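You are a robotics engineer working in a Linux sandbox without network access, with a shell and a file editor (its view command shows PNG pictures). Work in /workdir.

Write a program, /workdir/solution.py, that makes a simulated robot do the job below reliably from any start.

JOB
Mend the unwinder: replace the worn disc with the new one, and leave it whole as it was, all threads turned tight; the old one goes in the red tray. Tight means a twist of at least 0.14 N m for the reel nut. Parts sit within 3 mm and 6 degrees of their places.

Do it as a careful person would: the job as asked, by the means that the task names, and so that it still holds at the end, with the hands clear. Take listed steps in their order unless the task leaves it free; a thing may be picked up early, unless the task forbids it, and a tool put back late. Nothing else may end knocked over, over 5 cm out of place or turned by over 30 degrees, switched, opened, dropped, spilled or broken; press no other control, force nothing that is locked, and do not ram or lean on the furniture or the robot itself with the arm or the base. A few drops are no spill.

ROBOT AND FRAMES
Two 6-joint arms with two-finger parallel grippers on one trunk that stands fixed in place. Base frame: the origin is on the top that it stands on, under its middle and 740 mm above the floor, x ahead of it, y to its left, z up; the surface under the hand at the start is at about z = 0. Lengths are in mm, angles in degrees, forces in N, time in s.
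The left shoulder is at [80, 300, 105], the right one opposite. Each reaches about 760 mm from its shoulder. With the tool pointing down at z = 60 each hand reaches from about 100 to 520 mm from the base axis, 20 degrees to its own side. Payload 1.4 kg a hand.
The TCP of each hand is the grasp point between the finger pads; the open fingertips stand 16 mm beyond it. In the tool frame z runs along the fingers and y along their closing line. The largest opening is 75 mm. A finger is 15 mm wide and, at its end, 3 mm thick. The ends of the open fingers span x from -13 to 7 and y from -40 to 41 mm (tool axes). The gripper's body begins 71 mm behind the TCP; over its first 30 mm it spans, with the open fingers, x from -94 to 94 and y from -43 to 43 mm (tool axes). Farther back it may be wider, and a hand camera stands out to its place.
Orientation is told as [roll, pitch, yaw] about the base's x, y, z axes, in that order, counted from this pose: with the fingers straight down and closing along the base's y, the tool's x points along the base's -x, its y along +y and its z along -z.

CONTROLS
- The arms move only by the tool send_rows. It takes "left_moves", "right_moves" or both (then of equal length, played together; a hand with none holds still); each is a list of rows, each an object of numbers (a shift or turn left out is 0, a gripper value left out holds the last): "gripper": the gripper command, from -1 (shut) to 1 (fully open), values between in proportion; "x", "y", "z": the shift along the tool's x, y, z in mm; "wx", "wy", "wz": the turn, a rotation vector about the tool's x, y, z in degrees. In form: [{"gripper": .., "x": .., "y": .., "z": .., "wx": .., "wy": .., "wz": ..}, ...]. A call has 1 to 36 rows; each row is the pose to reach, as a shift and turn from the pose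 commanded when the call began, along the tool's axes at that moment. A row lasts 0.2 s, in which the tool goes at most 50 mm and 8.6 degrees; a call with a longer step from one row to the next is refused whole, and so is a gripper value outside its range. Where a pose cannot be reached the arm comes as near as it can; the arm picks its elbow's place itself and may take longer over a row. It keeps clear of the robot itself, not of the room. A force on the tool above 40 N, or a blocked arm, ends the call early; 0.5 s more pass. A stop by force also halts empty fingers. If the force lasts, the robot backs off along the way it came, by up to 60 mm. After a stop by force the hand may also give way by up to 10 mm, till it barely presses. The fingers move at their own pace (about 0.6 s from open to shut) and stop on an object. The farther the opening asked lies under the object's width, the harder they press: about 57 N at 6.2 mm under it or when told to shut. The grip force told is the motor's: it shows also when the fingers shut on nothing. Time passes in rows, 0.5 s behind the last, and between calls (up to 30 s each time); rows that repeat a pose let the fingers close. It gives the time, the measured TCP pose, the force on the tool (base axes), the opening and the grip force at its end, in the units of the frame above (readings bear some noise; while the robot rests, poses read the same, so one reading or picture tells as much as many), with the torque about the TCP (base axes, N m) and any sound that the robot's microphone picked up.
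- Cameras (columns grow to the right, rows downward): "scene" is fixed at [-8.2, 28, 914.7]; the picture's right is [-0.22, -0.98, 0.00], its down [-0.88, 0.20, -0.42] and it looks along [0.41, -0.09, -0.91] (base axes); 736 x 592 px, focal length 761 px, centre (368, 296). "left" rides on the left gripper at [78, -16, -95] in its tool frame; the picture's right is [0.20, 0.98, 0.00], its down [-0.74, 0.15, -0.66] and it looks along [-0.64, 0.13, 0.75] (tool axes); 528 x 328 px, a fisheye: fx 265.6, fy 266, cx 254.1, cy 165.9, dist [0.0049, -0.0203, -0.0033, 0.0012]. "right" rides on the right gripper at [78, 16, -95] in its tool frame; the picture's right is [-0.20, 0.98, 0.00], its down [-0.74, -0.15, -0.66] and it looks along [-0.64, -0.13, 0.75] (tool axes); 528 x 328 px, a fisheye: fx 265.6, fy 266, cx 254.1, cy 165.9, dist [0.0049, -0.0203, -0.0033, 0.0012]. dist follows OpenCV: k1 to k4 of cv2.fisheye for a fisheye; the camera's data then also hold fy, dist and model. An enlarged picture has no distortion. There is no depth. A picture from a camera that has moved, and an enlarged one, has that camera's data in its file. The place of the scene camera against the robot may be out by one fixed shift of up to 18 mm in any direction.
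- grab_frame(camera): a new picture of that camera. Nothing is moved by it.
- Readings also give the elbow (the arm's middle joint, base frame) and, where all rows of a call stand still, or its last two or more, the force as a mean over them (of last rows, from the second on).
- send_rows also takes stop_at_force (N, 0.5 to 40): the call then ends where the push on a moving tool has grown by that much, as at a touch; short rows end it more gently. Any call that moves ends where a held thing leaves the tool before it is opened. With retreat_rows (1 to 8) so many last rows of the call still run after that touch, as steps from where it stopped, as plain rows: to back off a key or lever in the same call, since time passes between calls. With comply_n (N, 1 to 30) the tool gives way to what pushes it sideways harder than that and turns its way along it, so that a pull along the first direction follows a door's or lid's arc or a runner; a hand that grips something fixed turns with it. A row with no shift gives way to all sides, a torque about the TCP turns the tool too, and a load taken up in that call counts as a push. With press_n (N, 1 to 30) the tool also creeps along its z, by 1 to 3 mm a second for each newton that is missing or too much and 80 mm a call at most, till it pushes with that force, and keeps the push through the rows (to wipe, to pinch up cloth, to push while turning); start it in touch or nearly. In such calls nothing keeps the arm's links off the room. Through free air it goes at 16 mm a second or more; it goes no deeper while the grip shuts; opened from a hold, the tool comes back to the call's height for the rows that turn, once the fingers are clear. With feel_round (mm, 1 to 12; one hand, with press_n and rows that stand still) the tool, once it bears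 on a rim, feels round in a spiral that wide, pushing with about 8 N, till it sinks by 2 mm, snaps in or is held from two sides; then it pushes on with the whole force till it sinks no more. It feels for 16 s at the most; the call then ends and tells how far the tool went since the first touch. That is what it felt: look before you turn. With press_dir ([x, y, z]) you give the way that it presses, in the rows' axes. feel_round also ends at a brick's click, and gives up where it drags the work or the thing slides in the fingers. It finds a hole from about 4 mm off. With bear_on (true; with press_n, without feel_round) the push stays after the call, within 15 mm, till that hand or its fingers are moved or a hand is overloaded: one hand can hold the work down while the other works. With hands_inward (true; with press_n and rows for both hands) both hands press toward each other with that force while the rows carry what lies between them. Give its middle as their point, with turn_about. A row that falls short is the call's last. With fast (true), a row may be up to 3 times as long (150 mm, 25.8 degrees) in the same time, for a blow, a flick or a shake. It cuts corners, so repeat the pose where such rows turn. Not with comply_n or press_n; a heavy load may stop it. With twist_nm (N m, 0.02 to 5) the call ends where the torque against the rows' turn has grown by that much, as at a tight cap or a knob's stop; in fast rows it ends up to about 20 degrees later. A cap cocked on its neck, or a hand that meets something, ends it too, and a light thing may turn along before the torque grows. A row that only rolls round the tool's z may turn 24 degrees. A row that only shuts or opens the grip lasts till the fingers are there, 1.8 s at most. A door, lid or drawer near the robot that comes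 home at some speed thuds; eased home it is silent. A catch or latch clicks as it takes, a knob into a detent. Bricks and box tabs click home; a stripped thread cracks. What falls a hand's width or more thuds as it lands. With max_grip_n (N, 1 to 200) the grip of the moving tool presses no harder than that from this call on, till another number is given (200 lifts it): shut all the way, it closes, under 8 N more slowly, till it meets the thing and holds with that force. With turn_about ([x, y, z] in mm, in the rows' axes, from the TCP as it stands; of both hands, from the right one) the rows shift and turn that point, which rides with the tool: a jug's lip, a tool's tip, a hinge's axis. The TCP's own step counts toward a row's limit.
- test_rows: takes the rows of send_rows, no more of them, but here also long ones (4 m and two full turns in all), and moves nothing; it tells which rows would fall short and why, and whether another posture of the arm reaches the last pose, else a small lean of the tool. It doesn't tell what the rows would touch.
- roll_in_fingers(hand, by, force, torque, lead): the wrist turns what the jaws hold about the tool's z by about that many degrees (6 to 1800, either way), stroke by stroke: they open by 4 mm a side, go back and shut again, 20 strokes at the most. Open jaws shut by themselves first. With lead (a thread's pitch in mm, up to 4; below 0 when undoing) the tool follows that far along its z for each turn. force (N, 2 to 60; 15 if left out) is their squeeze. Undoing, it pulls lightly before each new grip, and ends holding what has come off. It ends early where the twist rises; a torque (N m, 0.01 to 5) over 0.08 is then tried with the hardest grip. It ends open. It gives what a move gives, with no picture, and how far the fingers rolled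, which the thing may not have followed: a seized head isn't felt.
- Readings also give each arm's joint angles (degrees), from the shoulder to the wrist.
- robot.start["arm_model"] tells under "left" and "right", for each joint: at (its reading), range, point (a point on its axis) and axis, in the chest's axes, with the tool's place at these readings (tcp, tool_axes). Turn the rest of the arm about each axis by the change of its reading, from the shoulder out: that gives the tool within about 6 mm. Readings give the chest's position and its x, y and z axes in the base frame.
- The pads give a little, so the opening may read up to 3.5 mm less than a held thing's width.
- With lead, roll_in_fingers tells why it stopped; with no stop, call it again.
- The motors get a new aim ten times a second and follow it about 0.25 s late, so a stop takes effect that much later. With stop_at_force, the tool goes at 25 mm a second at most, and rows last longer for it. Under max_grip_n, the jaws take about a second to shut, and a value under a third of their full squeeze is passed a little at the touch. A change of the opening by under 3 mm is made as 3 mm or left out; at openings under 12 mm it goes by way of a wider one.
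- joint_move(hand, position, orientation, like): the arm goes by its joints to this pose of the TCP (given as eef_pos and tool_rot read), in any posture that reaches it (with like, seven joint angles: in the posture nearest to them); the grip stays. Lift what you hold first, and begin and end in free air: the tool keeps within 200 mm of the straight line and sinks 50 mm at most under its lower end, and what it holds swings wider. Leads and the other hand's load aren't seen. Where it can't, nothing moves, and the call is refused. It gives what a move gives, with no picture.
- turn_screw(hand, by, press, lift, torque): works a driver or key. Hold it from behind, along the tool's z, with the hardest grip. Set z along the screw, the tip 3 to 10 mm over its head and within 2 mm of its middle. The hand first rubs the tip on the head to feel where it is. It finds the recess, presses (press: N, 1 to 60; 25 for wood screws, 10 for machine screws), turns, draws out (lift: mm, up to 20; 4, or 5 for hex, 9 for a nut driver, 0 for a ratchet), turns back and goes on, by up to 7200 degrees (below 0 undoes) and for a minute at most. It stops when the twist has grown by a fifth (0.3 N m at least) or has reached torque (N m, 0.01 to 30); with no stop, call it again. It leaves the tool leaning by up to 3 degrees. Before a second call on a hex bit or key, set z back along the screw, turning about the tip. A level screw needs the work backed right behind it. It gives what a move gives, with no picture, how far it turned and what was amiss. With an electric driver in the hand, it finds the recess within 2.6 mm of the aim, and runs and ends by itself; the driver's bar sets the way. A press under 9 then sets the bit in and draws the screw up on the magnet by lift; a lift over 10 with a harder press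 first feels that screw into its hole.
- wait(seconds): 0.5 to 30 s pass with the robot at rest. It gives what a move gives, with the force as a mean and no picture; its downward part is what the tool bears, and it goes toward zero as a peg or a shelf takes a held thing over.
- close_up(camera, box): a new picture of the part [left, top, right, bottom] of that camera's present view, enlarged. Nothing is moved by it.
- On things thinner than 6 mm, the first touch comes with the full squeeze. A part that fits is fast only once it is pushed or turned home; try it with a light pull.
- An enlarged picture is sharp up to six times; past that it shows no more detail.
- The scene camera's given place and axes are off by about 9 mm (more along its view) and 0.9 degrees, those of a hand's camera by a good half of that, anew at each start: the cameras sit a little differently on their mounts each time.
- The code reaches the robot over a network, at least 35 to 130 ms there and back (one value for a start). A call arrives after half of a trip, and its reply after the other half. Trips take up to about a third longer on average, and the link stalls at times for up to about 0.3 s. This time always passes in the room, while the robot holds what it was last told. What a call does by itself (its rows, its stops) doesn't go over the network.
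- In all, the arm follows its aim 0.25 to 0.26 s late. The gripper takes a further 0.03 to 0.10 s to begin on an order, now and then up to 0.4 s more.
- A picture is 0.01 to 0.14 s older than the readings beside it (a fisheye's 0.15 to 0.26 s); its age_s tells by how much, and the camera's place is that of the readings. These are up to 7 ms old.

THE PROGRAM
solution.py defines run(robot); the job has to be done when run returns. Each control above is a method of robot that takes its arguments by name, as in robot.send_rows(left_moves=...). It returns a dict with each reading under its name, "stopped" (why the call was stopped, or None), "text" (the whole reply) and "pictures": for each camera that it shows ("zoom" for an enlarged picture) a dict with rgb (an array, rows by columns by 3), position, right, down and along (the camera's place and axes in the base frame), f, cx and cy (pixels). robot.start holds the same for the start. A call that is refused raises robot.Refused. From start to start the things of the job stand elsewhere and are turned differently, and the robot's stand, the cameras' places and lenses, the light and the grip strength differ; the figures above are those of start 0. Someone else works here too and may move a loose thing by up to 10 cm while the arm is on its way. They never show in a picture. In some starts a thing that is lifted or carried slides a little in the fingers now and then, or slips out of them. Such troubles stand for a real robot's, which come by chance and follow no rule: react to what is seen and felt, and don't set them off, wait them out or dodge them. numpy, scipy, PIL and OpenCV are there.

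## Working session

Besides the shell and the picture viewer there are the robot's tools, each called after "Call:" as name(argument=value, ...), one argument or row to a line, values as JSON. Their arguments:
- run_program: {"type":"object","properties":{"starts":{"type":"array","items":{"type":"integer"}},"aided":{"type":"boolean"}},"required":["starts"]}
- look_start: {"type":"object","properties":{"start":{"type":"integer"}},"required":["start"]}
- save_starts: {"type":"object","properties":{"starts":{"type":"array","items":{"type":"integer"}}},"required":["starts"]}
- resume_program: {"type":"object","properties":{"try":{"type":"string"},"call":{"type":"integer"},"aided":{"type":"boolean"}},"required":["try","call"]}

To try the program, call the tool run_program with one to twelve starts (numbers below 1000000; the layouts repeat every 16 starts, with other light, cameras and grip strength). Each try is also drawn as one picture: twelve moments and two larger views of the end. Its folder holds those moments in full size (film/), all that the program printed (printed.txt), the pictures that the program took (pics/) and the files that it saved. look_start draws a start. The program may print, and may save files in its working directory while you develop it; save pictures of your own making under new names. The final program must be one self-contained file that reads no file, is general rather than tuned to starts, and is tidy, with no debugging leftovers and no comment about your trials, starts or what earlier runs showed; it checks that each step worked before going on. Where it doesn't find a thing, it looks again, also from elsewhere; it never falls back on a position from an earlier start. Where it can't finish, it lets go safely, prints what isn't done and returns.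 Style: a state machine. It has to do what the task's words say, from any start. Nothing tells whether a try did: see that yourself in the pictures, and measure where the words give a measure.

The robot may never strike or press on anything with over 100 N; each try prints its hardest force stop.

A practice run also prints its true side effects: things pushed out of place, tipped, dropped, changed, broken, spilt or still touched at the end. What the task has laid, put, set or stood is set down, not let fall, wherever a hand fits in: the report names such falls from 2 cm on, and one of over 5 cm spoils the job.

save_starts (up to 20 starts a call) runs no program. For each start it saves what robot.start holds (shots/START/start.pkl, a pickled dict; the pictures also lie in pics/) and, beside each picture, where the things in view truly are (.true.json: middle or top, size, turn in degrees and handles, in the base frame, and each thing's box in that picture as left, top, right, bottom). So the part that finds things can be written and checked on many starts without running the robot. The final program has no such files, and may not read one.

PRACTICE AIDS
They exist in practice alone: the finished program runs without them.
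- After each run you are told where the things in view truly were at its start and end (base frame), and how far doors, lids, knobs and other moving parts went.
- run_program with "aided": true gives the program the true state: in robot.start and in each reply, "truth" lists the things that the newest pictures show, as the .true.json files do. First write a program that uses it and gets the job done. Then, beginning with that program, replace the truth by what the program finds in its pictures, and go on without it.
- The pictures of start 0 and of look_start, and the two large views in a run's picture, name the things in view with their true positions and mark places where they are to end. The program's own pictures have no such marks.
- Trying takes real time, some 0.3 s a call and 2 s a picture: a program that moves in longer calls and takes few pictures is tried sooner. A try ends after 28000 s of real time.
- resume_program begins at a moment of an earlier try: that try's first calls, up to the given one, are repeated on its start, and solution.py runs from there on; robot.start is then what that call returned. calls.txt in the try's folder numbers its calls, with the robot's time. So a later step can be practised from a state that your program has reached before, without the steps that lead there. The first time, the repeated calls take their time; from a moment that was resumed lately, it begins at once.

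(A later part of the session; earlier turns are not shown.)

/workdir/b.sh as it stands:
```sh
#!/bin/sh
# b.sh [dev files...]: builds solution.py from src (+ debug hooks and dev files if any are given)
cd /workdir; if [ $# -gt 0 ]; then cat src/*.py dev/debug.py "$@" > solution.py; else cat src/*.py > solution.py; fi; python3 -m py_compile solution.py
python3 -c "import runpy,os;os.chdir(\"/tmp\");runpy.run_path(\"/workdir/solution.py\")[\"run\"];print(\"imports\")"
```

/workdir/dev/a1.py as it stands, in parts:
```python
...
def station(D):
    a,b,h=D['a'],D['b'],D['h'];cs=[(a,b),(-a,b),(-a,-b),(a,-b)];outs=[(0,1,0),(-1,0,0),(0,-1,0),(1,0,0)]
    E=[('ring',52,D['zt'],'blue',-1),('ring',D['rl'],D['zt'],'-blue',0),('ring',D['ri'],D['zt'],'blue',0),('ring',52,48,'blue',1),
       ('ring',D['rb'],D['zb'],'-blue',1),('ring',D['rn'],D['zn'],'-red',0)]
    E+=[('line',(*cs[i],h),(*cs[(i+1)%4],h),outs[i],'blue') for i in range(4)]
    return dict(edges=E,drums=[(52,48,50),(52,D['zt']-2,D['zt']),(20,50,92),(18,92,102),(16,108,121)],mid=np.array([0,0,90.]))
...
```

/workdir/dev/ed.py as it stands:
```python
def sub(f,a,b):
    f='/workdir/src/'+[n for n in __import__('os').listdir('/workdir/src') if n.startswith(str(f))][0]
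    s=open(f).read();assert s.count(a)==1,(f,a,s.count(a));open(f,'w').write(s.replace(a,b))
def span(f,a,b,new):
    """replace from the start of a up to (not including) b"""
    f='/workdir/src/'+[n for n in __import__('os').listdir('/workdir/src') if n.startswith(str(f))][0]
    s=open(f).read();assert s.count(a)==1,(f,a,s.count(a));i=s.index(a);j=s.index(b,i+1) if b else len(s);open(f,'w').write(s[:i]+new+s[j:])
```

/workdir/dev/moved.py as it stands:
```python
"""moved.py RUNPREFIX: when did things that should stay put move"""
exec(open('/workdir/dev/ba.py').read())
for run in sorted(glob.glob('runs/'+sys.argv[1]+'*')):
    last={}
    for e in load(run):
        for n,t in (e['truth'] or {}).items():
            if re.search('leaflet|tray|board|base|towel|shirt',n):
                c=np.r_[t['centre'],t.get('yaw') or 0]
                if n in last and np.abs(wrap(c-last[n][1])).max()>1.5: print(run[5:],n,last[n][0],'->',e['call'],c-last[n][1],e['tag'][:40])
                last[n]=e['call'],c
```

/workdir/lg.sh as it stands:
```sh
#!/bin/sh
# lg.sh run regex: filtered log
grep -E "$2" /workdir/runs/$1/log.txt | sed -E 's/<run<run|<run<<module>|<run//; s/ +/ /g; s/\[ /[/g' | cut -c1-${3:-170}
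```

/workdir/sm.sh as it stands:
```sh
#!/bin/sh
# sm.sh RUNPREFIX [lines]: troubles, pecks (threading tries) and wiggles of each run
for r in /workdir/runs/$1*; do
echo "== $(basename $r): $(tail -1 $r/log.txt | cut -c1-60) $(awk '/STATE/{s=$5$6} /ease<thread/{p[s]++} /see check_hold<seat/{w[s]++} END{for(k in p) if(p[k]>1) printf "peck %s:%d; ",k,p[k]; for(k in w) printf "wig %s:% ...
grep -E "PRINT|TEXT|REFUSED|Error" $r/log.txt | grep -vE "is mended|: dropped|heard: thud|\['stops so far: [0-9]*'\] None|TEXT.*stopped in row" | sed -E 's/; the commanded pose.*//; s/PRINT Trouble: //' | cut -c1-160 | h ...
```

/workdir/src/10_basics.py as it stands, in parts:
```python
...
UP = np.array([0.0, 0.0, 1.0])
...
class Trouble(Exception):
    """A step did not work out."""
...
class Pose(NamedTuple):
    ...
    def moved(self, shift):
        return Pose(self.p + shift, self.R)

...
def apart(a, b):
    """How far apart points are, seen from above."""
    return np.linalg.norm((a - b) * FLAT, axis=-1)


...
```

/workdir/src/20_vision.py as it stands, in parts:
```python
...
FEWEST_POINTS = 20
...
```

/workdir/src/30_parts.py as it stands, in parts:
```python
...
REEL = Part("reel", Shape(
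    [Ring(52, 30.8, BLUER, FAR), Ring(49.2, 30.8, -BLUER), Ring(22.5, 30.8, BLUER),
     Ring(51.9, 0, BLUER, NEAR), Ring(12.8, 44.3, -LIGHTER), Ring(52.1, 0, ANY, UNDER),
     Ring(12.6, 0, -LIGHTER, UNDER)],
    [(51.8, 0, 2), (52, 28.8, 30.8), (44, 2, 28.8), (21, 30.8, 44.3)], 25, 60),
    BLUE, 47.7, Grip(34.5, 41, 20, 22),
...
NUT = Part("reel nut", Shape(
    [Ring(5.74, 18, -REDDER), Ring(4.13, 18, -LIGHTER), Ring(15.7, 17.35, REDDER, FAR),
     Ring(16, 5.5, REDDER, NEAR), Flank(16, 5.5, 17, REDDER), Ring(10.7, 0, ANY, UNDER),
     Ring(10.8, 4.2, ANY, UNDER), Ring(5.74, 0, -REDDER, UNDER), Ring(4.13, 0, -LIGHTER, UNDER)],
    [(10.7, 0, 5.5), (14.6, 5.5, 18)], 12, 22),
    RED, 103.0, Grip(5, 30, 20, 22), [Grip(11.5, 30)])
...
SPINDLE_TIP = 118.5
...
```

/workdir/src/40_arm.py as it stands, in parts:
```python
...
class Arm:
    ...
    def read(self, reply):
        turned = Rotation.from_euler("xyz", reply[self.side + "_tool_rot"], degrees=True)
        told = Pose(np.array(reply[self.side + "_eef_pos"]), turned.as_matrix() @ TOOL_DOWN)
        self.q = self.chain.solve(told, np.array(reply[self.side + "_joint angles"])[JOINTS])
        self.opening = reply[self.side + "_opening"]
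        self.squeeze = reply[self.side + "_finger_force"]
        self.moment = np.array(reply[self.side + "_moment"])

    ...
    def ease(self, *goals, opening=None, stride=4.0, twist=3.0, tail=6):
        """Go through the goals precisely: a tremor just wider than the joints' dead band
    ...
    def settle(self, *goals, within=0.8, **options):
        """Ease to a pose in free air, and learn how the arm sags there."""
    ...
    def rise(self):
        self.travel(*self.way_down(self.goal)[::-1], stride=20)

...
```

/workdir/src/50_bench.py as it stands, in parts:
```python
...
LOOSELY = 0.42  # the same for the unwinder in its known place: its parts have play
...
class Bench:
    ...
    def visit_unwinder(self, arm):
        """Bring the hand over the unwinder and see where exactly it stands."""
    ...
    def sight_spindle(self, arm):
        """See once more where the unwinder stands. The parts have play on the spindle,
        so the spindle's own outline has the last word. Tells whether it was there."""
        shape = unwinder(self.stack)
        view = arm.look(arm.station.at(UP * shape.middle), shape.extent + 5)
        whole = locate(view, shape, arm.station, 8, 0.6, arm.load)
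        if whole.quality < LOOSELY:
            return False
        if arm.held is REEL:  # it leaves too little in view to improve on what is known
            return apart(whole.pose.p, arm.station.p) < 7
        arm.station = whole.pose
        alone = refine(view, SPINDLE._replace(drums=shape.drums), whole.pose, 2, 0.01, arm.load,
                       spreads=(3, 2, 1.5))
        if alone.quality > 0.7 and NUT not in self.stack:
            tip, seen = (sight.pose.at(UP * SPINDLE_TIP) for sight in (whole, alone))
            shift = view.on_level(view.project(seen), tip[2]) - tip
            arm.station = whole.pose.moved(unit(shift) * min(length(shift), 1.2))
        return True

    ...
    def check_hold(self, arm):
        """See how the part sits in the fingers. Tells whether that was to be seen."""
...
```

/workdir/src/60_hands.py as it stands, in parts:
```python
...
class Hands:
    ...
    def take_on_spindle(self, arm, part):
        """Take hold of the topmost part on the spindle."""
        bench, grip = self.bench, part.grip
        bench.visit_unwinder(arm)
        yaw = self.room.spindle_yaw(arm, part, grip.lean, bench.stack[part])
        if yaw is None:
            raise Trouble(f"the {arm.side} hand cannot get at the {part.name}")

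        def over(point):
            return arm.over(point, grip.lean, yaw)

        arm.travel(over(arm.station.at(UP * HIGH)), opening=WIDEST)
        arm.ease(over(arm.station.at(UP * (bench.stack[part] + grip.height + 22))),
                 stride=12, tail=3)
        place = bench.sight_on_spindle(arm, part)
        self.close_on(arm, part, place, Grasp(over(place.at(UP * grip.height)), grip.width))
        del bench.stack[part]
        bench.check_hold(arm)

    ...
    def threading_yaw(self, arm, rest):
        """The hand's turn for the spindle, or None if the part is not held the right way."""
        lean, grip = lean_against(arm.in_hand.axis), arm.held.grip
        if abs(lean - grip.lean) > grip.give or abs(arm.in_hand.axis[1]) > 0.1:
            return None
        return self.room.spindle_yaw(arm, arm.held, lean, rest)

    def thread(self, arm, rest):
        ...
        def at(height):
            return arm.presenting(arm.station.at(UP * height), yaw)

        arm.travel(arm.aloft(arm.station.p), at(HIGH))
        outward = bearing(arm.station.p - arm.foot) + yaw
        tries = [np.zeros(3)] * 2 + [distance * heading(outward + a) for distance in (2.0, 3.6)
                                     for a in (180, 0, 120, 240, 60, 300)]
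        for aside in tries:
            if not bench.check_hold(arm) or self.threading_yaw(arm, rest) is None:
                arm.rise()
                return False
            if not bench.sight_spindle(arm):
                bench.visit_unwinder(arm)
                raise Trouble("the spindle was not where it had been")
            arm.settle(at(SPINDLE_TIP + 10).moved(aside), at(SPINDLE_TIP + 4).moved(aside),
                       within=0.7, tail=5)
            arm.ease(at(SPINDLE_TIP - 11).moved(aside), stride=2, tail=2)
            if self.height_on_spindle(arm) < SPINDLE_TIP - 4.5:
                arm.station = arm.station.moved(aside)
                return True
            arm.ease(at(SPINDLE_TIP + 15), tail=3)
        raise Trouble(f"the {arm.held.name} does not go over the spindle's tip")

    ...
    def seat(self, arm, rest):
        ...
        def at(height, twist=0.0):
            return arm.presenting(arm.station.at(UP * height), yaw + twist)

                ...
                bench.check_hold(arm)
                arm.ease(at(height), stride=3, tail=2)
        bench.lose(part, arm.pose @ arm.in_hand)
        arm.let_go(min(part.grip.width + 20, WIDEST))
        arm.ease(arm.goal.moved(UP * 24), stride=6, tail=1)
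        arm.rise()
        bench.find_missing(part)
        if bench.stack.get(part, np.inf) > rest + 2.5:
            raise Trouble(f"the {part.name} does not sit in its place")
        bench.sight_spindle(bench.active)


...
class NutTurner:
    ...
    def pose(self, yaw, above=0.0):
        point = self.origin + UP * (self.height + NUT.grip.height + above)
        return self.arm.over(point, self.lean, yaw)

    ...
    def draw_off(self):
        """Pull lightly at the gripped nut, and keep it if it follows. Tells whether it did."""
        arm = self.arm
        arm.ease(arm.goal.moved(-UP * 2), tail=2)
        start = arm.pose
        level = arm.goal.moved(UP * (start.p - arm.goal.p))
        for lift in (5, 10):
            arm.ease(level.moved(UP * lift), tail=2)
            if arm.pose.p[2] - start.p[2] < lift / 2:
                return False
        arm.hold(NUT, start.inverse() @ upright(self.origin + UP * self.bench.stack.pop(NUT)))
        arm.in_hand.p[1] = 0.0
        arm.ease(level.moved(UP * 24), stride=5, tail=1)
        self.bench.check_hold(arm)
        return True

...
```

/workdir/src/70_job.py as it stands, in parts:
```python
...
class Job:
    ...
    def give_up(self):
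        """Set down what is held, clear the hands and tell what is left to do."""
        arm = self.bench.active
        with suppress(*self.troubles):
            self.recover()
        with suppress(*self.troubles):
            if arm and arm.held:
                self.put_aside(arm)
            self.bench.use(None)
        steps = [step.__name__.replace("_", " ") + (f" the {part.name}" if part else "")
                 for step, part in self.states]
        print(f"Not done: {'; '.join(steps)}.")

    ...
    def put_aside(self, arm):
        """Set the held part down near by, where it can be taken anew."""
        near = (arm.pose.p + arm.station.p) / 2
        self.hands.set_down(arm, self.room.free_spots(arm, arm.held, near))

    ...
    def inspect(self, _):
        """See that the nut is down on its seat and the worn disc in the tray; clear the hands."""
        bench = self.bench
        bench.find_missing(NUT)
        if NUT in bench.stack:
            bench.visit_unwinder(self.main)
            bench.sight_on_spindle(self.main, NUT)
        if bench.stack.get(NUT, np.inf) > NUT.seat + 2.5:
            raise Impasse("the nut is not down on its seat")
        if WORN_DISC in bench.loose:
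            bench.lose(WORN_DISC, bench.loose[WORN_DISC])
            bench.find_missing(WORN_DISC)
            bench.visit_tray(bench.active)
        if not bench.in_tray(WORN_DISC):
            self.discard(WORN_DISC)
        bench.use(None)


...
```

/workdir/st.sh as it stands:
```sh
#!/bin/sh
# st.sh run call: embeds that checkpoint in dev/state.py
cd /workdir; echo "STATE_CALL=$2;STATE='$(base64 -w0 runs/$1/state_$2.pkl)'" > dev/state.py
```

View /workdir/runs/023_start56/film.png

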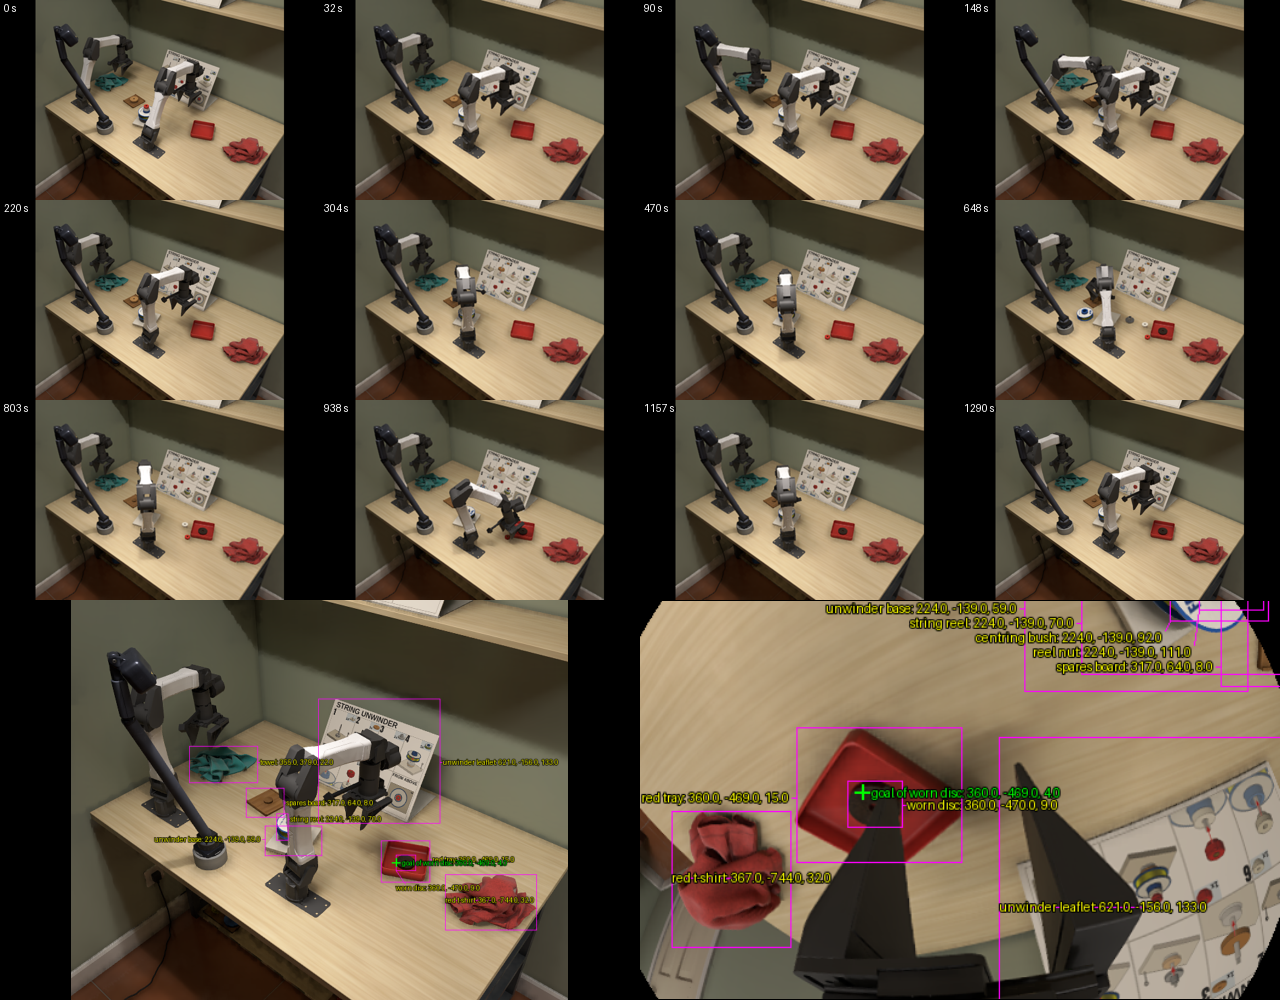

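Call:
run_program(
  starts=[54,55,57,58,59,60,61,62],
  aided=true,
)

```text
start 54: the program ran to its end; ended at 1271 s after 1082 calls; force stops 0; side effects: none; picture: runs/026_start54/film.png
truly, at the start (base frame, mm): unwinder base middle [250.0, -79.0, 59.0], turned -53.0 degrees; new disc middle [291.0, 127.0, 21.0], turned 63.0 degrees; string reel middle [250.0, -79.0, 70.0], turned -53.0 degrees; centring bush middle [250.0, -79.0, 93.0], turned -53.0 degrees; reel nut middle [250.0, -79.0, 112.0], turned -53.0 degrees; red tray top [324.0, -407.0, 4.0], turned 118.0 degrees; towel middle [355.0, 429.0, 22.0], its own corners [[264.0, 412.0, 4.0], [318.0, 478.0, 4.0], [304.0, 513.0, 13.0], [484.0, 338.0, 10.0]], 25% lying open; red tray middle [324.0, -407.0, 15.0], turned -62.0 degrees; spares board middle [291.0, 127.0, 8.0], turned -117.0 degrees; unwinder leaflet middle [580.0, -102.0, 133.0], turned -97.0 degrees; red t-shirt middle [367.0, -694.0, 32.0], its own corners (two of the hem, then the upper outer ends) [[446.0, -690.0, 1.0], [374.0, -698.0, 1.0], [318.0, -596.0, 1.0], [422.0, -771.0, 1.0]], the middle of its top edge [283.0, -672.0, 5.0], 21% lying open
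truly, at the end (base frame, mm): unwinder base middle [250.0, -79.0, 59.0], turned -53.0 degrees; new disc middle [250.0, -79.0, 34.0], turned 48.0 degrees; string reel middle [251.0, -79.0, 70.0], turned -54.0 degrees; centring bush middle [250.0, -79.0, 92.0], turned -55.0 degrees; reel nut middle [250.0, -79.0, 111.0], turned 55.0 degrees; worn disc middle [323.0, -415.0, 9.0], turned -128.0 degrees; red tray top [322.0, -412.0, 4.0], turned 118.0 degrees; red tray middle [322.0, -412.0, 15.0], turned -62.0 degrees; towel middle [355.0, 429.0, 22.0], its own corners [[264.0, 412.0, 4.0], [318.0, 478.0, 4.0], [304.0, 513.0, 13.0], [484.0, 338.0, 10.0]], 25% lying open; spares board middle [291.0, 127.0, 8.0], turned -117.0 degrees; unwinder leaflet middle [580.0, -102.0, 133.0], turned -97.0 degrees; red t-shirt middle [367.0, -694.0, 32.0], its own corners (two of the hem, then the upper outer ends) [[446.0, -690.0, 1.0], [374.0, -698.0, 1.0], [318.0, -596.0, 1.0], [422.0, -771.0, 1.0]], the middle of its top edge [283.0, -672.0, 5.0], 21% lying open

start 55: the program ran to its end; ended at 1391 s after 1046 calls; force stops 0; side effects: none; picture: runs/026_start55/film.png
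truly, at the start (base frame, mm): unwinder base middle [387.0, -72.0, 59.0], turned -135.0 degrees; new disc middle [362.0, 196.0, 21.0], turned 126.0 degrees; string reel middle [387.0, -72.0, 70.0], turned -135.0 degrees; centring bush middle [387.0, -72.0, 93.0], turned -135.0 degrees; reel nut middle [387.0, -72.0, 112.0], turned -135.0 degrees; red tray top [382.0, -337.0, 4.0], turned 126.0 degrees; red tray middle [382.0, -337.0, 15.0], turned -54.0 degrees; spares board middle [362.0, 196.0, 8.0], turned -54.0 degrees; towel middle [355.0, 479.0, 22.0], its own corners [[264.0, 462.0, 4.0], [318.0, 528.0, 4.0], [304.0, 563.0, 13.0], [484.0, 388.0, 10.0]], 25% lying open; unwinder leaflet middle [609.0, -60.0, 133.0], turned -92.0 degrees; red t-shirt middle [367.0, -644.0, 32.0], its own corners (two of the hem, then the upper outer ends) [[446.0, -640.0, 1.0], [374.0, -648.0, 1.0], [318.0, -546.0, 1.0], [422.0, -721.0, 1.0]], the middle of its top edge [283.0, -622.0, 5.0], 21% lying open
truly, at the end (base frame, mm): unwinder base middle [387.0, -72.0, 59.0], turned -135.0 degrees; new disc middle [387.0, -72.0, 35.0], turned 76.0 degrees; string reel middle [386.0, -72.0, 70.0], turned -142.0 degrees; centring bush middle [387.0, -72.0, 92.0], turned -136.0 degrees; reel nut middle [387.0, -72.0, 111.0], turned 96.0 degrees; worn disc middle [379.0, -341.0, 9.0], turned -177.0 degrees; red tray top [382.0, -337.0, 4.0], turned 126.0 degrees; red tray middle [382.0, -337.0, 15.0], turned -54.0 degrees; towel middle [355.0, 479.0, 22.0], its own corners [[264.0, 462.0, 4.0], [318.0, 528.0, 4.0], [304.0, 563.0, 13.0], [484.0, 388.0, 10.0]], 25% lying open; spares board middle [362.0, 196.0, 8.0], turned -54.0 degrees; red t-shirt middle [367.0, -644.0,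 32.0], its own corners (two of the hem, then the upper outer ends) [[446.0, -640.0, 1.0], [374.0, -648.0, 1.0], [318.0, -546.0, 1.0], [422.0, -721.0, 1.0]], the middle of its top edge [283.0, -622.0, 5.0], 21% lying open; unwinder leaflet middle [609.0, -60.0, 133.0], turned -92.0 degrees

start 57: the program ran to its end; ended at 1265 s after 942 calls; force stops 0; side effects: none; picture: runs/026_start57/film.png
truly, at the start (base frame, mm): unwinder base middle [263.0, 118.0, 59.0], turned -95.0 degrees; new disc middle [430.0, 290.0, 21.0], turned 89.0 degrees; string reel middle [263.0, 118.0, 70.0], turned -95.0 degrees; centring bush middle [263.0, 118.0, 93.0], turned -95.0 degrees; reel nut middle [263.0, 118.0, 112.0], turned -95.0 degrees; red tray top [404.0, -227.0, 4.0], turned 111.0 degrees; spares board middle [430.0, 290.0, 8.0], turned -91.0 degrees; red tray middle [404.0, -227.0, 15.0], turned -69.0 degrees; red t-shirt middle [417.0, -544.0, 32.0], its own corners (two of the hem, then the upper outer ends) [[496.0, -540.0, 1.0], [424.0, -548.0, 1.0], [368.0, -446.0, 1.0], [472.0, -621.0, 1.0]], the middle of its top edge [333.0, -522.0, 5.0], 21% lying open; towel middle [405.0, 579.0, 22.0], its own corners [[314.0, 562.0, 4.0], [368.0, 628.0, 4.0], [354.0, 663.0, 13.0], [534.0, 488.0, 10.0]], 25% lying open; unwinder leaflet middle [621.0, -75.0, 133.0], turned -94.0 degrees
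truly, at the end (base frame, mm): unwinder base middle [263.0, 119.0, 59.0], turned -95.0 degrees; new disc middle [263.0, 118.0, 34.0], turned 68.0 degrees; reel hub middle [263.0, 119.0, 54.0], turned -93.0 degrees; string reel middle [263.0, 119.0, 70.0], turned -102.0 degrees; centring bush middle [263.0, 119.0, 92.0], turned -96.0 degrees; reel nut middle [263.0, 119.0, 111.0], turned 16.0 degrees; worn disc middle [414.0, -227.0, 9.0], turned -131.0 degrees; red tray top [404.0, -227.0, 4.0], turned 111.0 degrees; red tray middle [404.0, -227.0, 15.0], turned -69.0 degrees; spares board middle [430.0, 290.0, 8.0], turned -91.0 degrees; red t-shirt middle [417.0, -544.0, 32.0], its own corners (two of the hem, then the upper outer ends) [[496.0, -540.0, 1.0], [424.0, -548.0, 1.0], [368.0, -446.0, 1.0], [472.0, -621.0, 1.0]], the middle of its top edge [333.0, -522.0, 5.0], 21% lying open; towel middle [405.0, 579.0, 22.0], its own corners [[314.0, 562.0, 4.0], [368.0, 628.0, 4.0], [354.0, 663.0, 13.0], [534.0, 488.0, 10.0]], 25% lying open; unwinder leaflet middle [621.0, -75.0, 133.0], turned -94.0 degrees

start 58: the program ran to its end; ended at 1397 s after 1012 calls; force stops 0; side effects: none; picture: runs/026_start58/film.png
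truly, at the start (base frame, mm): unwinder base middle [317.0, 3.0, 59.0], turned -62.0 degrees; new disc middle [240.0, 272.0, 21.0], turned 83.0 degrees; string reel middle [317.0, 3.0, 70.0], turned -62.0 degrees; centring bush middle [317.0, 3.0, 93.0], turned -62.0 degrees; reel nut middle [317.0, 3.0, 112.0], turned -62.0 degrees; red tray top [291.0, -269.0, 4.0], turned 115.0 degrees; red tray middle [291.0, -269.0, 15.0], turned -65.0 degrees; spares board middle [240.0, 272.0, 8.0], turned -97.0 degrees; unwinder leaflet middle [527.0, 37.0, 133.0], turned -90.0 degrees; red t-shirt middle [267.0, -544.0, 32.0], its own corners (two of the hem, then the upper outer ends) [[346.0, -540.0, 1.0], [274.0, -548.0, 1.0], [218.0, -446.0, 1.0], [322.0, -621.0, 1.0]], the middle of its top edge [183.0, -522.0, 5.0], 21% lying open; towel middle [255.0, 579.0, 22.0], its own corners [[164.0, 562.0, 4.0], [218.0, 628.0, 4.0], [204.0, 663.0, 13.0], [384.0, 488.0, 10.0]], 25% lying open
truly, at the end (base frame, mm): unwinder base middle [317.0, 3.0, 59.0], turned -62.0 degrees; new disc middle [317.0, 3.0, 35.0], turned 2.0 degrees; reel hub middle [317.0, 4.0, 54.0], turned -62.0 degrees; string reel middle [317.0, 4.0, 70.0], turned -63.0 degrees; centring bush middle [317.0, 3.0, 92.0], turned -63.0 degrees; reel nut middle [317.0, 3.0, 111.0], turned 73.0 degrees; worn disc middle [291.0, -267.0, 9.0], turned -120.0 degrees; red tray top [298.0, -269.0, 4.0], turned 116.0 degrees; red tray middle [298.0, -269.0, 15.0], turned -64.0 degrees; spares board middle [240.0, 272.0, 8.0], turned -97.0 degrees; red t-shirt middle [267.0, -544.0, 32.0], its own corners (two of the hem, then the upper outer ends) [[346.0, -540.0, 1.0], [274.0, -548.0, 1.0], [218.0, -446.0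, 1.0], [322.0, -621.0, 1.0]], the middle of its top edge [183.0, -522.0, 5.0], 21% lying open; towel middle [255.0, 579.0, 22.0], its own corners [[164.0, 562.0, 4.0], [218.0, 628.0, 4.0], [204.0, 663.0, 13.0], [384.0, 488.0, 10.0]], 25% lying open; unwinder leaflet middle [527.0, 37.0, 133.0], turned -90.0 degrees

start 59: the program ran to its end; ended at 1299 s after 1250 calls; force stops 0; side effects: none; picture: runs/026_start59/film.png
truly, at the start (base frame, mm): unwinder base middle [179.0, -97.0, 59.0], turned -98.0 degrees; new disc middle [361.0, 117.0, 21.0], turned 111.0 degrees; string reel middle [179.0, -97.0, 70.0], turned -98.0 degrees; centring bush middle [179.0, -97.0, 93.0], turned -98.0 degrees; reel nut middle [179.0, -97.0, 112.0], turned -98.0 degrees; red tray top [318.0, -360.0, 4.0], turned 123.0 degrees; red tray middle [318.0, -360.0, 15.0], turned -57.0 degrees; towel middle [355.0, 429.0, 22.0], its own corners [[264.0, 412.0, 4.0], [318.0, 478.0, 4.0], [304.0, 513.0, 13.0], [484.0, 338.0, 10.0]], 25% lying open; spares board middle [361.0, 117.0, 8.0], turned -69.0 degrees; unwinder leaflet middle [580.0, -101.0, 133.0], turned -92.0 degrees; red t-shirt middle [367.0, -694.0, 32.0], its own corners (two of the hem, then the upper outer ends) [[446.0, -690.0, 1.0], [374.0, -698.0, 1.0], [318.0, -596.0, 1.0], [422.0, -771.0, 1.0]], the middle of its top edge [283.0, -672.0, 5.0], 21% lying open
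truly, at the end (base frame, mm): unwinder base middle [179.0, -97.0, 59.0], turned -98.0 degrees; new disc middle [179.0, -98.0, 34.0], turned 72.0 degrees; string reel middle [179.0, -98.0, 70.0], turned -98.0 degrees; centring bush middle [179.0, -97.0, 92.0], turned -97.0 degrees; reel nut middle [179.0, -97.0, 111.0], turned -3.0 degrees; worn disc middle [318.0, -362.0, 9.0], turned -168.0 degrees; red tray top [318.0, -360.0, 4.0], turned 123.0 degrees; red tray middle [318.0, -360.0, 15.0], turned -57.0 degrees; towel middle [355.0, 429.0, 22.0], its own corners [[264.0, 412.0, 4.0], [318.0, 478.0, 4.0], [304.0, 513.0, 13.0], [484.0, 338.0, 10.0]], 25% lying open; spares board middle [361.0, 117.0, 8.0], turned -69.0 degrees; red t-shirt middle [367.0, -694.0, 32.0], its own corners (two of the hem, then the upper outer ends) [[446.0, -690.0, 1.0], [374.0, -698.0, 1.0], [318.0, -596.0, 1.0], [422.0, -771.0, 1.0]], the middle of its top edge [283.0, -672.0, 5.0], 21% lying open; unwinder leaflet middle [580.0, -101.0, 133.0], turned -92.0 degrees

start 60: the program ran to its end; ended at 1345 s after 1221 calls; force stops 0; side effects: none; picture: runs/026_start60/film.png
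truly, at the start (base frame, mm): unwinder base middle [210.0, -139.0, 59.0], turned -133.0 degrees; new disc middle [290.0, 145.0, 21.0], turned 80.0 degrees; string reel middle [210.0, -139.0, 70.0], turned -133.0 degrees; centring bush middle [210.0, -139.0, 93.0], turned -133.0 degrees; reel nut middle [210.0, -139.0, 112.0], turned -133.0 degrees; red tray top [304.0, -363.0, 4.0], turned 72.0 degrees; red tray middle [304.0, -363.0, 15.0], turned -108.0 degrees; towel middle [355.0, 429.0, 22.0], its own corners [[264.0, 412.0, 4.0], [318.0, 478.0, 4.0], [304.0, 513.0, 13.0], [484.0, 338.0, 10.0]], 25% lying open; spares board middle [290.0, 145.0, 8.0], turned -100.0 degrees; unwinder leaflet middle [580.0, -167.0, 133.0], turned -82.0 degrees; red t-shirt middle [367.0, -694.0, 32.0], its own corners (two of the hem, then the upper outer ends) [[446.0, -690.0, 1.0], [374.0, -698.0, 1.0], [318.0, -596.0, 1.0], [422.0, -771.0, 1.0]], the middle of its top edge [283.0, -672.0, 5.0], 21% lying open
truly, at the end (base frame, mm): unwinder base middle [210.0, -139.0, 59.0], turned -133.0 degrees; new disc middle [210.0, -139.0, 34.0], turned -7.0 degrees; string reel middle [210.0, -140.0, 70.0], turned -134.0 degrees; centring bush middle [210.0, -140.0, 92.0], turned -134.0 degrees; reel nut middle [210.0, -139.0, 111.0], turned -34.0 degrees; worn disc middle [300.0, -365.0, 9.0], turned -174.0 degrees; red tray top [304.0, -363.0, 4.0], turned 72.0 degrees; red tray middle [304.0, -363.0, 15.0], turned -108.0 degrees; towel middle [355.0, 429.0, 22.0], its own corners [[264.0, 412.0, 4.0], [318.0, 478.0, 4.0], [304.0, 513.0, 13.0], [484.0, 338.0, 10.0]], 25% lying open; spares board middle [290.0, 145.0, 8.0], turned -100.0 degrees; unwinder leaflet middle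 [580.0, -167.0, 133.0], turned -82.0 degrees; red t-shirt middle [367.0, -694.0, 32.0], its own corners (two of the hem, then the upper outer ends) [[446.0, -690.0, 1.0], [374.0, -698.0, 1.0], [318.0, -596.0, 1.0], [422.0, -771.0, 1.0]], the middle of its top edge [283.0, -672.0, 5.0], 21% lying open

start 61: the program ran to its end; ended at 1236 s after 974 calls; force stops 0; side effects: none; picture: runs/026_start61/film.png
truly, at the start (base frame, mm): unwinder base middle [201.0, -72.0, 59.0], turned -126.0 degrees; new disc middle [344.0, 190.0, 21.0], turned 94.0 degrees; string reel middle [201.0, -72.0, 70.0], turned -126.0 degrees; centring bush middle [201.0, -72.0, 93.0], turned -126.0 degrees; reel nut middle [201.0, -72.0, 112.0], turned -126.0 degrees; red tray top [317.0, -301.0, 4.0], turned 77.0 degrees; red tray middle [317.0, -301.0, 15.0], turned -103.0 degrees; spares board middle [344.0, 190.0, 8.0], turned -86.0 degrees; towel middle [355.0, 479.0, 22.0], its own corners [[264.0, 462.0, 4.0], [318.0, 528.0, 4.0], [304.0, 563.0, 13.0], [484.0, 388.0, 10.0]], 25% lying open; unwinder leaflet middle [609.0, -130.0, 133.0], turned -89.0 degrees; red t-shirt middle [367.0, -644.0, 32.0], its own corners (two of the hem, then the upper outer ends) [[446.0, -640.0, 1.0], [374.0, -648.0, 1.0], [318.0, -546.0, 1.0], [422.0, -721.0, 1.0]], the middle of its top edge [283.0, -622.0, 5.0], 21% lying open
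truly, at the end (base frame, mm): unwinder base middle [201.0, -72.0, 59.0], turned -126.0 degrees; new disc middle [202.0, -72.0, 34.0], turned 37.0 degrees; string reel middle [202.0, -73.0, 70.0], turned -126.0 degrees; centring bush middle [201.0, -73.0, 92.0], turned -125.0 degrees; reel nut middle [201.0, -72.0, 111.0], turned -22.0 degrees; worn disc middle [322.0, -303.0, 9.0], turned 177.0 degrees; red tray top [321.0, -302.0, 4.0], turned 77.0 degrees; red tray middle [321.0, -302.0, 15.0], turned -103.0 degrees; towel middle [355.0, 479.0, 22.0], its own corners [[264.0, 462.0, 4.0], [318.0, 528.0, 4.0], [304.0, 563.0, 13.0], [484.0, 388.0, 10.0]], 25% lying open; spares board middle [344.0, 190.0, 8.0], turned -86.0 degrees; red t-shirt middle [367.0, -644.0, 32.0], its own corners (two of the hem, then the upper outer ends) [[446.0, -640.0, 1.0], [374.0, -648.0, 1.0], [318.0, -546.0, 1.0], [422.0, -721.0, 1.0]], the middle of its top edge [283.0, -622.0, 5.0], 21% lying open; unwinder leaflet middle [609.0, -130.0, 133.0], turned -89.0 degrees

start 62: the program ran to its end; ended at 1806 s after 1125 calls; force stops 0; side effects: none; picture: runs/026_start62/film.png
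truly, at the start (base frame, mm): unwinder base middle [165.0, 2.0, 59.0], turned -77.0 degrees; new disc middle [355.0, 251.0, 21.0], turned 95.0 degrees; string reel middle [165.0, 2.0, 70.0], turned -77.0 degrees; centring bush middle [165.0, 2.0, 93.0], turned -77.0 degrees; reel nut middle [165.0, 2.0, 112.0], turned -77.0 degrees; red tray top [283.0, -253.0, 4.0], turned 102.0 degrees; spares board middle [355.0, 251.0, 8.0], turned -85.0 degrees; red tray middle [283.0, -253.0, 15.0], turned -78.0 degrees; unwinder leaflet middle [514.0, -55.0, 133.0], turned -90.0 degrees; towel middle [305.0, 529.0, 22.0], its own corners [[214.0, 512.0, 4.0], [268.0, 578.0, 4.0], [254.0, 613.0, 13.0], [434.0, 438.0, 10.0]], 25% lying open; red t-shirt middle [317.0, -594.0, 32.0], its own corners (two of the hem, then the upper outer ends) [[396.0, -590.0, 1.0], [324.0, -598.0, 1.0], [268.0, -496.0, 1.0], [372.0, -671.0, 1.0]], the middle of its top edge [233.0, -572.0, 5.0], 21% lying open
truly, at the end (base frame, mm): unwinder base middle [165.0, 2.0, 59.0], turned -77.0 degrees; new disc middle [165.0, 2.0, 35.0], turned 35.0 degrees; reel hub middle [165.0, 2.0, 55.0], turned -73.0 degrees; string reel middle [293.0, -86.0, 22.0], turned -68.0 degrees; centring bush middle [267.0, 150.0, 10.0], turned -41.0 degrees; reel nut middle [449.0, 344.0, 9.0], turned -65.0 degrees; worn disc middle [286.0, -257.0, 9.0], turned -155.0 degrees; red tray top [288.0, -255.0, 4.0], turned 102.0 degrees; red tray middle [288.0, -255.0, 15.0], turned -78.0 degrees; spares board middle [355.0, 251.0, 8.0], turned -85.0 degrees; towel middle [305.0, 529.0, 22.0], its own corners [[214.0, 512.0, 4.0], [268.0, 578.0, 4.0], [254.0, 613.0, 13.0], [434.0, 438.0, 10.0]], 25% lying open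; red t-shirt middle [317.0, -594.0, 32.0], its own corners (two of the hem, then the upper outer ends) [[396.0, -590.0, 1.0], [324.0, -598.0, 1.0], [268.0, -496.0, 1.0], [372.0, -671.0, 1.0]], the middle of its top edge [233.0, -572.0, 5.0], 21% lying open; unwinder leaflet middle [514.0, -55.0, 133.0], turned -90.0 degrees
```

```bash
cd /workdir && ./sm.sh 026 14; python3 dev/moved.py 026
```

```text
== 026_start54: [1082 1271s] END real 2131 wig reelreal:1;  TW 0.21 0.25 0.29 0.34 fr 0.042 NUT 104.18
[717 708s] the reel hub is not to be seen from close by.
[733 735s]   TEXT send_rows ["right hand out of reach, approached as far as the arm can: row 16 (row 16: the arm would meet the robot's body; short by 3.0 mm an
== 026_start55: [1046 1391s] END real 2547  TW 0.17 0.24 0.3 0.32 fr 0.03 NUT 102.07
[582 808s] the reel is not to be seen from close by.
== 026_start57: [942 1265s] END real 2255 wig reelreal:1;  TW 0.27 0.25 0.3 0.33 fr 0.029 NUT 102.44
[512 725s] the reel is not to be seen from close by.
== 026_start58: [1012 1397s] END real 2530 wig reelreal:1;  TW 0.23 0.28 0.28 0.27 fr 0.024 NUT 102.81
== 026_start59: [1250 1299s] END real 2315  TW 0.25 0.27 0.32 0.35 fr 0.04 NUT 101.6
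== 026_start60: [1221 1345s] END real 2470 wig reelreal:1;  TW 0.08 0.26 0.26 0.31 fr 0.021 NUT 101.72
[578 358s] there is no room to set the reel nut down.
== 026_start61: [974 1236s] END real 2183 wig reelreal:1;  TW 0.1 0.27 0.31 0.3 fr 0.031 NUT 101.97
== 026_start62: [1125 1806s] END real 3196 peck newdisc:5;  TW fr  NUT 110.17
[570 870s] the unwinder is not where it was seen.
[630 986s] the unwinder is not where it was seen.
[689 1096s] the unwinder is not where it was seen.
[748 1196s] the unwinder is not where it was seen.
[809 1291s] the unwinder is not where it was seen.
[867 1382s] the unwinder is not where it was seen.
[926 1475s] the unwinder is not where it was seen.
[987 1575s] the unwinder is not where it was seen.
[1047 1670s] the unwinder is not where it was seen.
[1108 1764s] the unwinder is not where it was seen.
[1125 1806s] PRINT Not done: fit the reel; fit the centring bush; fit the reel nut; tighten the reel nut; inspect.
026_start54 red tray 655 -> 662 [-2. -5.  0.  0.] sight<set_down<discard
026_start58 red tray 464 -> 471 [7. 0. 0. 1.] sight<set_down<discard
026_start61 red tray 483 -> 490 [ 4. -1.  0.  0.] sight<set_down<discard
026_start62 red tray 401 -> 409 [ 5. -2.  0.  0.] sight<set_down<discard
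```

```bash
cd /workdir && ./lg.sh 026_start62 '^\[5([1-7][0-9]) ' 170 | grep -E "see |STATE|FOUND|PRINT|HOLD" | sed -E 's/dq \[[^]]*\] //' | cut -c1-150 | head -30
```

```text
[511 781s] see examine<pick_up<fetch q=0.98 n=292 at [315.1 67.3 -2.2] off [0.4 0.9 -10.2] [0.5 0. 0. ]
[516 792s] see sight<lift<pick_up q=0.86 n=265 at [314.4 66. -1.8] off [-0.8 -1.3 0.4] [-0.2 -0.1 -0. ]
[521 802s] see check_hold<lift<pick_up q=0.82 n=242 at [314.1 66.2 -1.6] off [-0.8 0.8 0.1] [0. 0. 0.]
[521 802s] HOLD True reel [1. -1.1 35.2] lean 20.5 roll -0.2
[527 809s] see check_hold<thread<fit q=0.84 n=244 at [159.6 3.7 138.7] off [-0. 0. -0.] [0. 0.1 0. ]
[527 809s] HOLD True reel [1. -1.1 35.2] lean 20.5 roll -0.1
[529 809s] see sight_spindle<thread<fit q=0.00 n=5 at [157. 6.7 7.5] off [-1.7 3.2 7.2] [0. 0. 0.]
[533 813s] see sight<visit_unwinder<thread q=0.00 n=4 at [157.1 6.6 7.6] off [-1.6 3. 7.3] [0. 0. 0.]
[534 813s] see sight<visit_unwinder<thread q=0.00 n=10 at [166.2 0.7 41.8] off [7.5 -2.9 41.5] [-0.2 0.1 162. ]
[536 813s] see search<find_unwinder<visit_unwinder q=0.73 n=403 at [159.2 17.5 -19.6] off [20. -18.3 -19.6] [0.6 0.7 -5.2]
[536 813s] FOUND unwinder [146. 30.5 0. ] 103
[540 823s] see sight<visit_unwinder<thread q=0.00 n=4 at [144.5 33.3 7.3] off [-1.5 2.8 7.3] [0. 0. 0.]
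[541 823s] see sight<visit_unwinder<thread q=0.00 n=7 at [165. 10.6 11.4] off [19. -19.9 11.4] [0. 0. 72.]
[543 823s] see search<find_unwinder<visit_unwinder q=0.23 n=398 at [132.5 66. -8.6] off [6.3 6.3 -8.6] [-0.2 -1. -0.1]
[544 823s] see search<find_unwinder<visit_unwinder q=0.23 n=406 at [254. -75.7 -7. ] off [5.5 -6.8 -7. ] [0.9 1.2 0.1]
[545 823s] see search<find_unwinder<visit_unwinder q=0.40 n=401 at [145.3 31.3 -4. ] off [3.1 -1.8 -4.1] [-1.6 -1.7 4.1]
[549 835s] see search<find_unwinder<visit_unwinder q=0.27 n=369 at [381.9 202.2 3.3] off [-1. 0.7 3.3] [1.1 1.7 -0.1]
[550 835s] see search<find_unwinder<visit_unwinder q=0.32 n=394 at [327.4 481.8 -11.2] off [10.1 11.4 -11.2] [0.3 -1.9 0.1]
[551 835s] see search<find_unwinder<visit_unwinder q=0.27 n=389 at [339. 198.1 9.1] off [1.8 3.6 9.1] [-0.4 -1.8 -0.3]
[553 835s] see search<find_unwinder<visit_unwinder q=0.86 n=402 at [158. 18.2 -18.6] off [14.2 -17.5 -18.6] [0.6 1. -5.2]
[553 835s] FOUND unwinder [145.5 30.5 0. ] 103
[556 856s] see sight<visit_unwinder<thread q=0.00 n=3 at [143.9 33.6 7.2] off [-1.6 3.1 7.2] [0. 0. 0.]
[557 856s] see sight<visit_unwinder<thread q=0.00 n=3 at [148.1 3.9 21.6] off [2.6 -26.6 21.6] [0. 0. 156.]
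[559 856s] see search<find_unwinder<visit_unwinder q=0.20 n=403 at [273.6 -91.4 -2.7] off [-1.2 -5.9 -2.7] [-0.4 0.1 0. ]
[560 856s] see search<find_unwinder<visit_unwinder q=0.24 n=402 at [81.1 85. 1.1] off [6.5 5.7 1.1] [-0.6 0.4 0.5]
[561 856s] see search<find_unwinder<visit_unwinder q=0.21 n=398 at [232.1 -53.5 9.4] off [-6.4 6.2 9.3] [0.2 1.2 0.5]
[566 870s] see search<find_unwinder<visit_unwinder q=0.31 n=369 at [389.3 199.8 -5.3] off [5.3 -1.5 -5.4] [1. 0.8 -0.1]
[567 870s] see search<find_unwinder<visit_unwinder q=0.32 n=398 at [319.2 470.6 0.3] off [2.9 1.1 0.3] [-0.4 -1.1 -0.1]
[568 870s] see search<find_unwinder<visit_unwinder q=0.23 n=392 at [334.8 198.4 12.9] off [-1.6 0.7 12.8] [2.2 -1.2 0.8]
[570 870s] see search<find_unwinder<visit_unwinder q=0.85 n=402 at [157.9 18.3 -18.4] off [14.1 -17.5 -18.5] [0.6 1. -5.3]
```

```bash
cd /workdir && for r in runs/019* runs/02[0136]*; do awk '/STATE/{s=$4 $5 $6} s=="fitreelreal" && /see sight_spindle<thread/{print $5,$6; exit}' $r/log.txt; done | sort -t= -k3 -n | tr '\n' ';'; echo; ./lg.sh 026_start60 'STATE|CHOSE' 120 | sed -n 4,9p;  ./lg.sh 026_start59 'STATE|CHOSE' 120 | sed -n 5,8p
```

```text
q=0.00 n=5;q=0.44 n=24;q=0.76 n=34;q=0.68 n=41;q=0.79 n=47;q=0.73 n=49;q=0.83 n=54;q=0.72 n=58;q=0.63 n=59;q=0.68 n=66;q=0.68 n=69;q=0.78 n=72;q=0.74 n=73;q=0.79 n=77;q=0.67 n=79;q=0.79 n=81;q=0.86 n=81;q=0.72 n=85;q=0.72 n=87;q=0.84 n=88;q=0.76 n=90;q=0.73 n=92;q=0.76 n=93;q=0.82 n=98;q=0.78 n=101;q=0.92 n=106;q=0.80 n=110;q=0.87 n=111;q=0.76 n=114;q=0.82 n=116;q=0.86 n=119;q=0.85 n=124;q=0.83 n=126;q=0.81 n=139;q=0.84 n=139;q=0.82 n=146;q=0.82 n=149;q=0.91 n=155;q=0.81 n=167;
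[112 147s] STATE unscrew reel nut real 167
[248 358s] STATE park reel nut real 593
[578 358s] STATE recover real 752
[581 418s] STATE park reel nut real 761
[582 418s] CHOSE set_down<park r yaw 0 lean 12 w 30 cost 0 at [241.1 -521. 5.3]
[594 439s] STATE park centring bush real 793
[299 388s] STATE park reel nut real 611
[597 388s] CHOSE set_down<park r yaw 0 lean 12 w 31 cost 0 at [180.4 127.1 5.2]
[609 431s] STATE park centring bush real 752
[622 445s] CHOSE spindle_yaw<take_on_spin r yaw 0 lean 20 w 36 cost 0 at [189.5 -95.9 95.2]
```

```bash
cd /workdir && python3 - <<'E'
exec(open('dev/ed.py').read())
sub(60,'''        arm.ease(level.moved(UP * 24), stride=5, tail=1)
''','''        arm.ease(level.moved(UP * 24), stride=5, tail=1)
        arm.rise()
''')
span(50,'''        if whole.quality < LOOSELY:
            return False
        if arm.held is REEL''','''        arm.station = whole.pose
''','''        there = whole.quality >= LOOSELY and apart(whole.pose.p, arm.station.p) < 12
        if arm.held is REEL:  # it leaves too little in view to improve on what is known
            return there or whole.points < 3 * FEWEST_POINTS
        if not there:
            return False
''')
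sub(50,"has the last word. Tells whether it was there.","has the last word. Gives False if it has gone.")
span(60,'''            if not bench.check_hold(arm) or self.threading_yaw''','''            arm.settle(at(SPINDLE_TIP + 10)''','''            seen = bench.check_hold(arm) and bench.sight_spindle(arm)
            if not seen or self.threading_yaw(arm, rest) is None:
                arm.rise()
                return False
''')
sub(60,'''            raise Trouble(f"the {part.name} does not sit in its place")''','''            bench.visit_unwinder(arm)
            raise Trouble(f"the {part.name} does not sit in its place")''')
sub(70,'''            self.put_aside(arm)
        raise Trouble(f"the {part.name} cannot be taken the right way up")''','''            self.put_aside(arm)
            bench.visit_unwinder(arm)
        raise Trouble(f"the {part.name} cannot be brought onto the spindle")''')
sub(70,'> NUT.seat + 2.5:','> NUT.seat + 3:')
E
python3 dev/lint.py; grep "STATE fit reel real" runs/026_start62/log.txt | head -1; ./st.sh 026_start62 $(grep "STATE fit reel real" runs/026_start62/log.txt | head -1 | sed -E 's/^\[([0-9]+).*/\1/'); ./b.sh dev/state.py dev/main.py
```

```text
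[506 775s] STATE fit reel real 1082
imports
```

Call:
resume_program(
  try="026_start62",
  call=506,
  aided=true,
)

```text
start 62: the program ran to its end; ended at 1317 s after 379 calls; force stops 0; side effects: none; picture: runs/027_start62/film.png
truly, at the start (base frame, mm): unwinder base middle [165.0, 2.0, 59.0], turned -77.0 degrees; new disc middle [355.0, 251.0, 21.0], turned 95.0 degrees; string reel middle [165.0, 2.0, 70.0], turned -77.0 degrees; centring bush middle [165.0, 2.0, 93.0], turned -77.0 degrees; reel nut middle [165.0, 2.0, 112.0], turned -77.0 degrees; red tray top [283.0, -253.0, 4.0], turned 102.0 degrees; spares board middle [355.0, 251.0, 8.0], turned -85.0 degrees; red tray middle [283.0, -253.0, 15.0], turned -78.0 degrees; unwinder leaflet middle [514.0, -55.0, 133.0], turned -90.0 degrees; towel middle [305.0, 529.0, 22.0], its own corners [[214.0, 512.0, 4.0], [268.0, 578.0, 4.0], [254.0, 613.0, 13.0], [434.0, 438.0, 10.0]], 25% lying open; red t-shirt middle [317.0, -594.0, 32.0], its own corners (two of the hem, then the upper outer ends) [[396.0, -590.0, 1.0], [324.0, -598.0, 1.0], [268.0, -496.0, 1.0], [372.0, -671.0, 1.0]], the middle of its top edge [233.0, -572.0, 5.0], 21% lying open
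truly, at the end (base frame, mm): unwinder base middle [165.0, 2.0, 59.0], turned -77.0 degrees; new disc middle [165.0, 2.0, 34.0], turned 35.0 degrees; string reel middle [165.0, 1.0, 70.0], turned -78.0 degrees; centring bush middle [165.0, 2.0, 92.0], turned -77.0 degrees; reel nut middle [165.0, 2.0, 111.0], turned 29.0 degrees; worn disc middle [286.0, -257.0, 9.0], turned -155.0 degrees; red tray top [288.0, -255.0, 4.0], turned 102.0 degrees; red tray middle [288.0, -255.0, 15.0], turned -78.0 degrees; spares board middle [355.0, 251.0, 8.0], turned -85.0 degrees; towel middle [305.0, 529.0, 22.0], its own corners [[214.0, 512.0, 4.0], [268.0, 578.0, 4.0], [254.0, 613.0, 13.0], [434.0, 438.0, 10.0]], 25% lying open; red t-shirt middle [317.0, -594.0, 32.0], its own corners (two of the hem, then the upper outer ends) [[396.0, -590.0, 1.0], [324.0, -598.0, 1.0], [268.0, -496.0, 1.0], [372.0, -671.0, 1.0]], the middle of its top edge [233.0, -572.0, 5.0], 21% lying open; unwinder leaflet middle [514.0, -55.0, 133.0], turned -90.0 degrees
```

```bash
cd /workdir && ./sm.sh 027; ./b.sh dev/main.py
```

```text
== 027_start62: [885 1317s] END real 2228 peck reelnut:5; wig reelreal:1;  TW 0.26 0.26 0.28 0.31 fr 0.024 NUT 103.63
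imports
```

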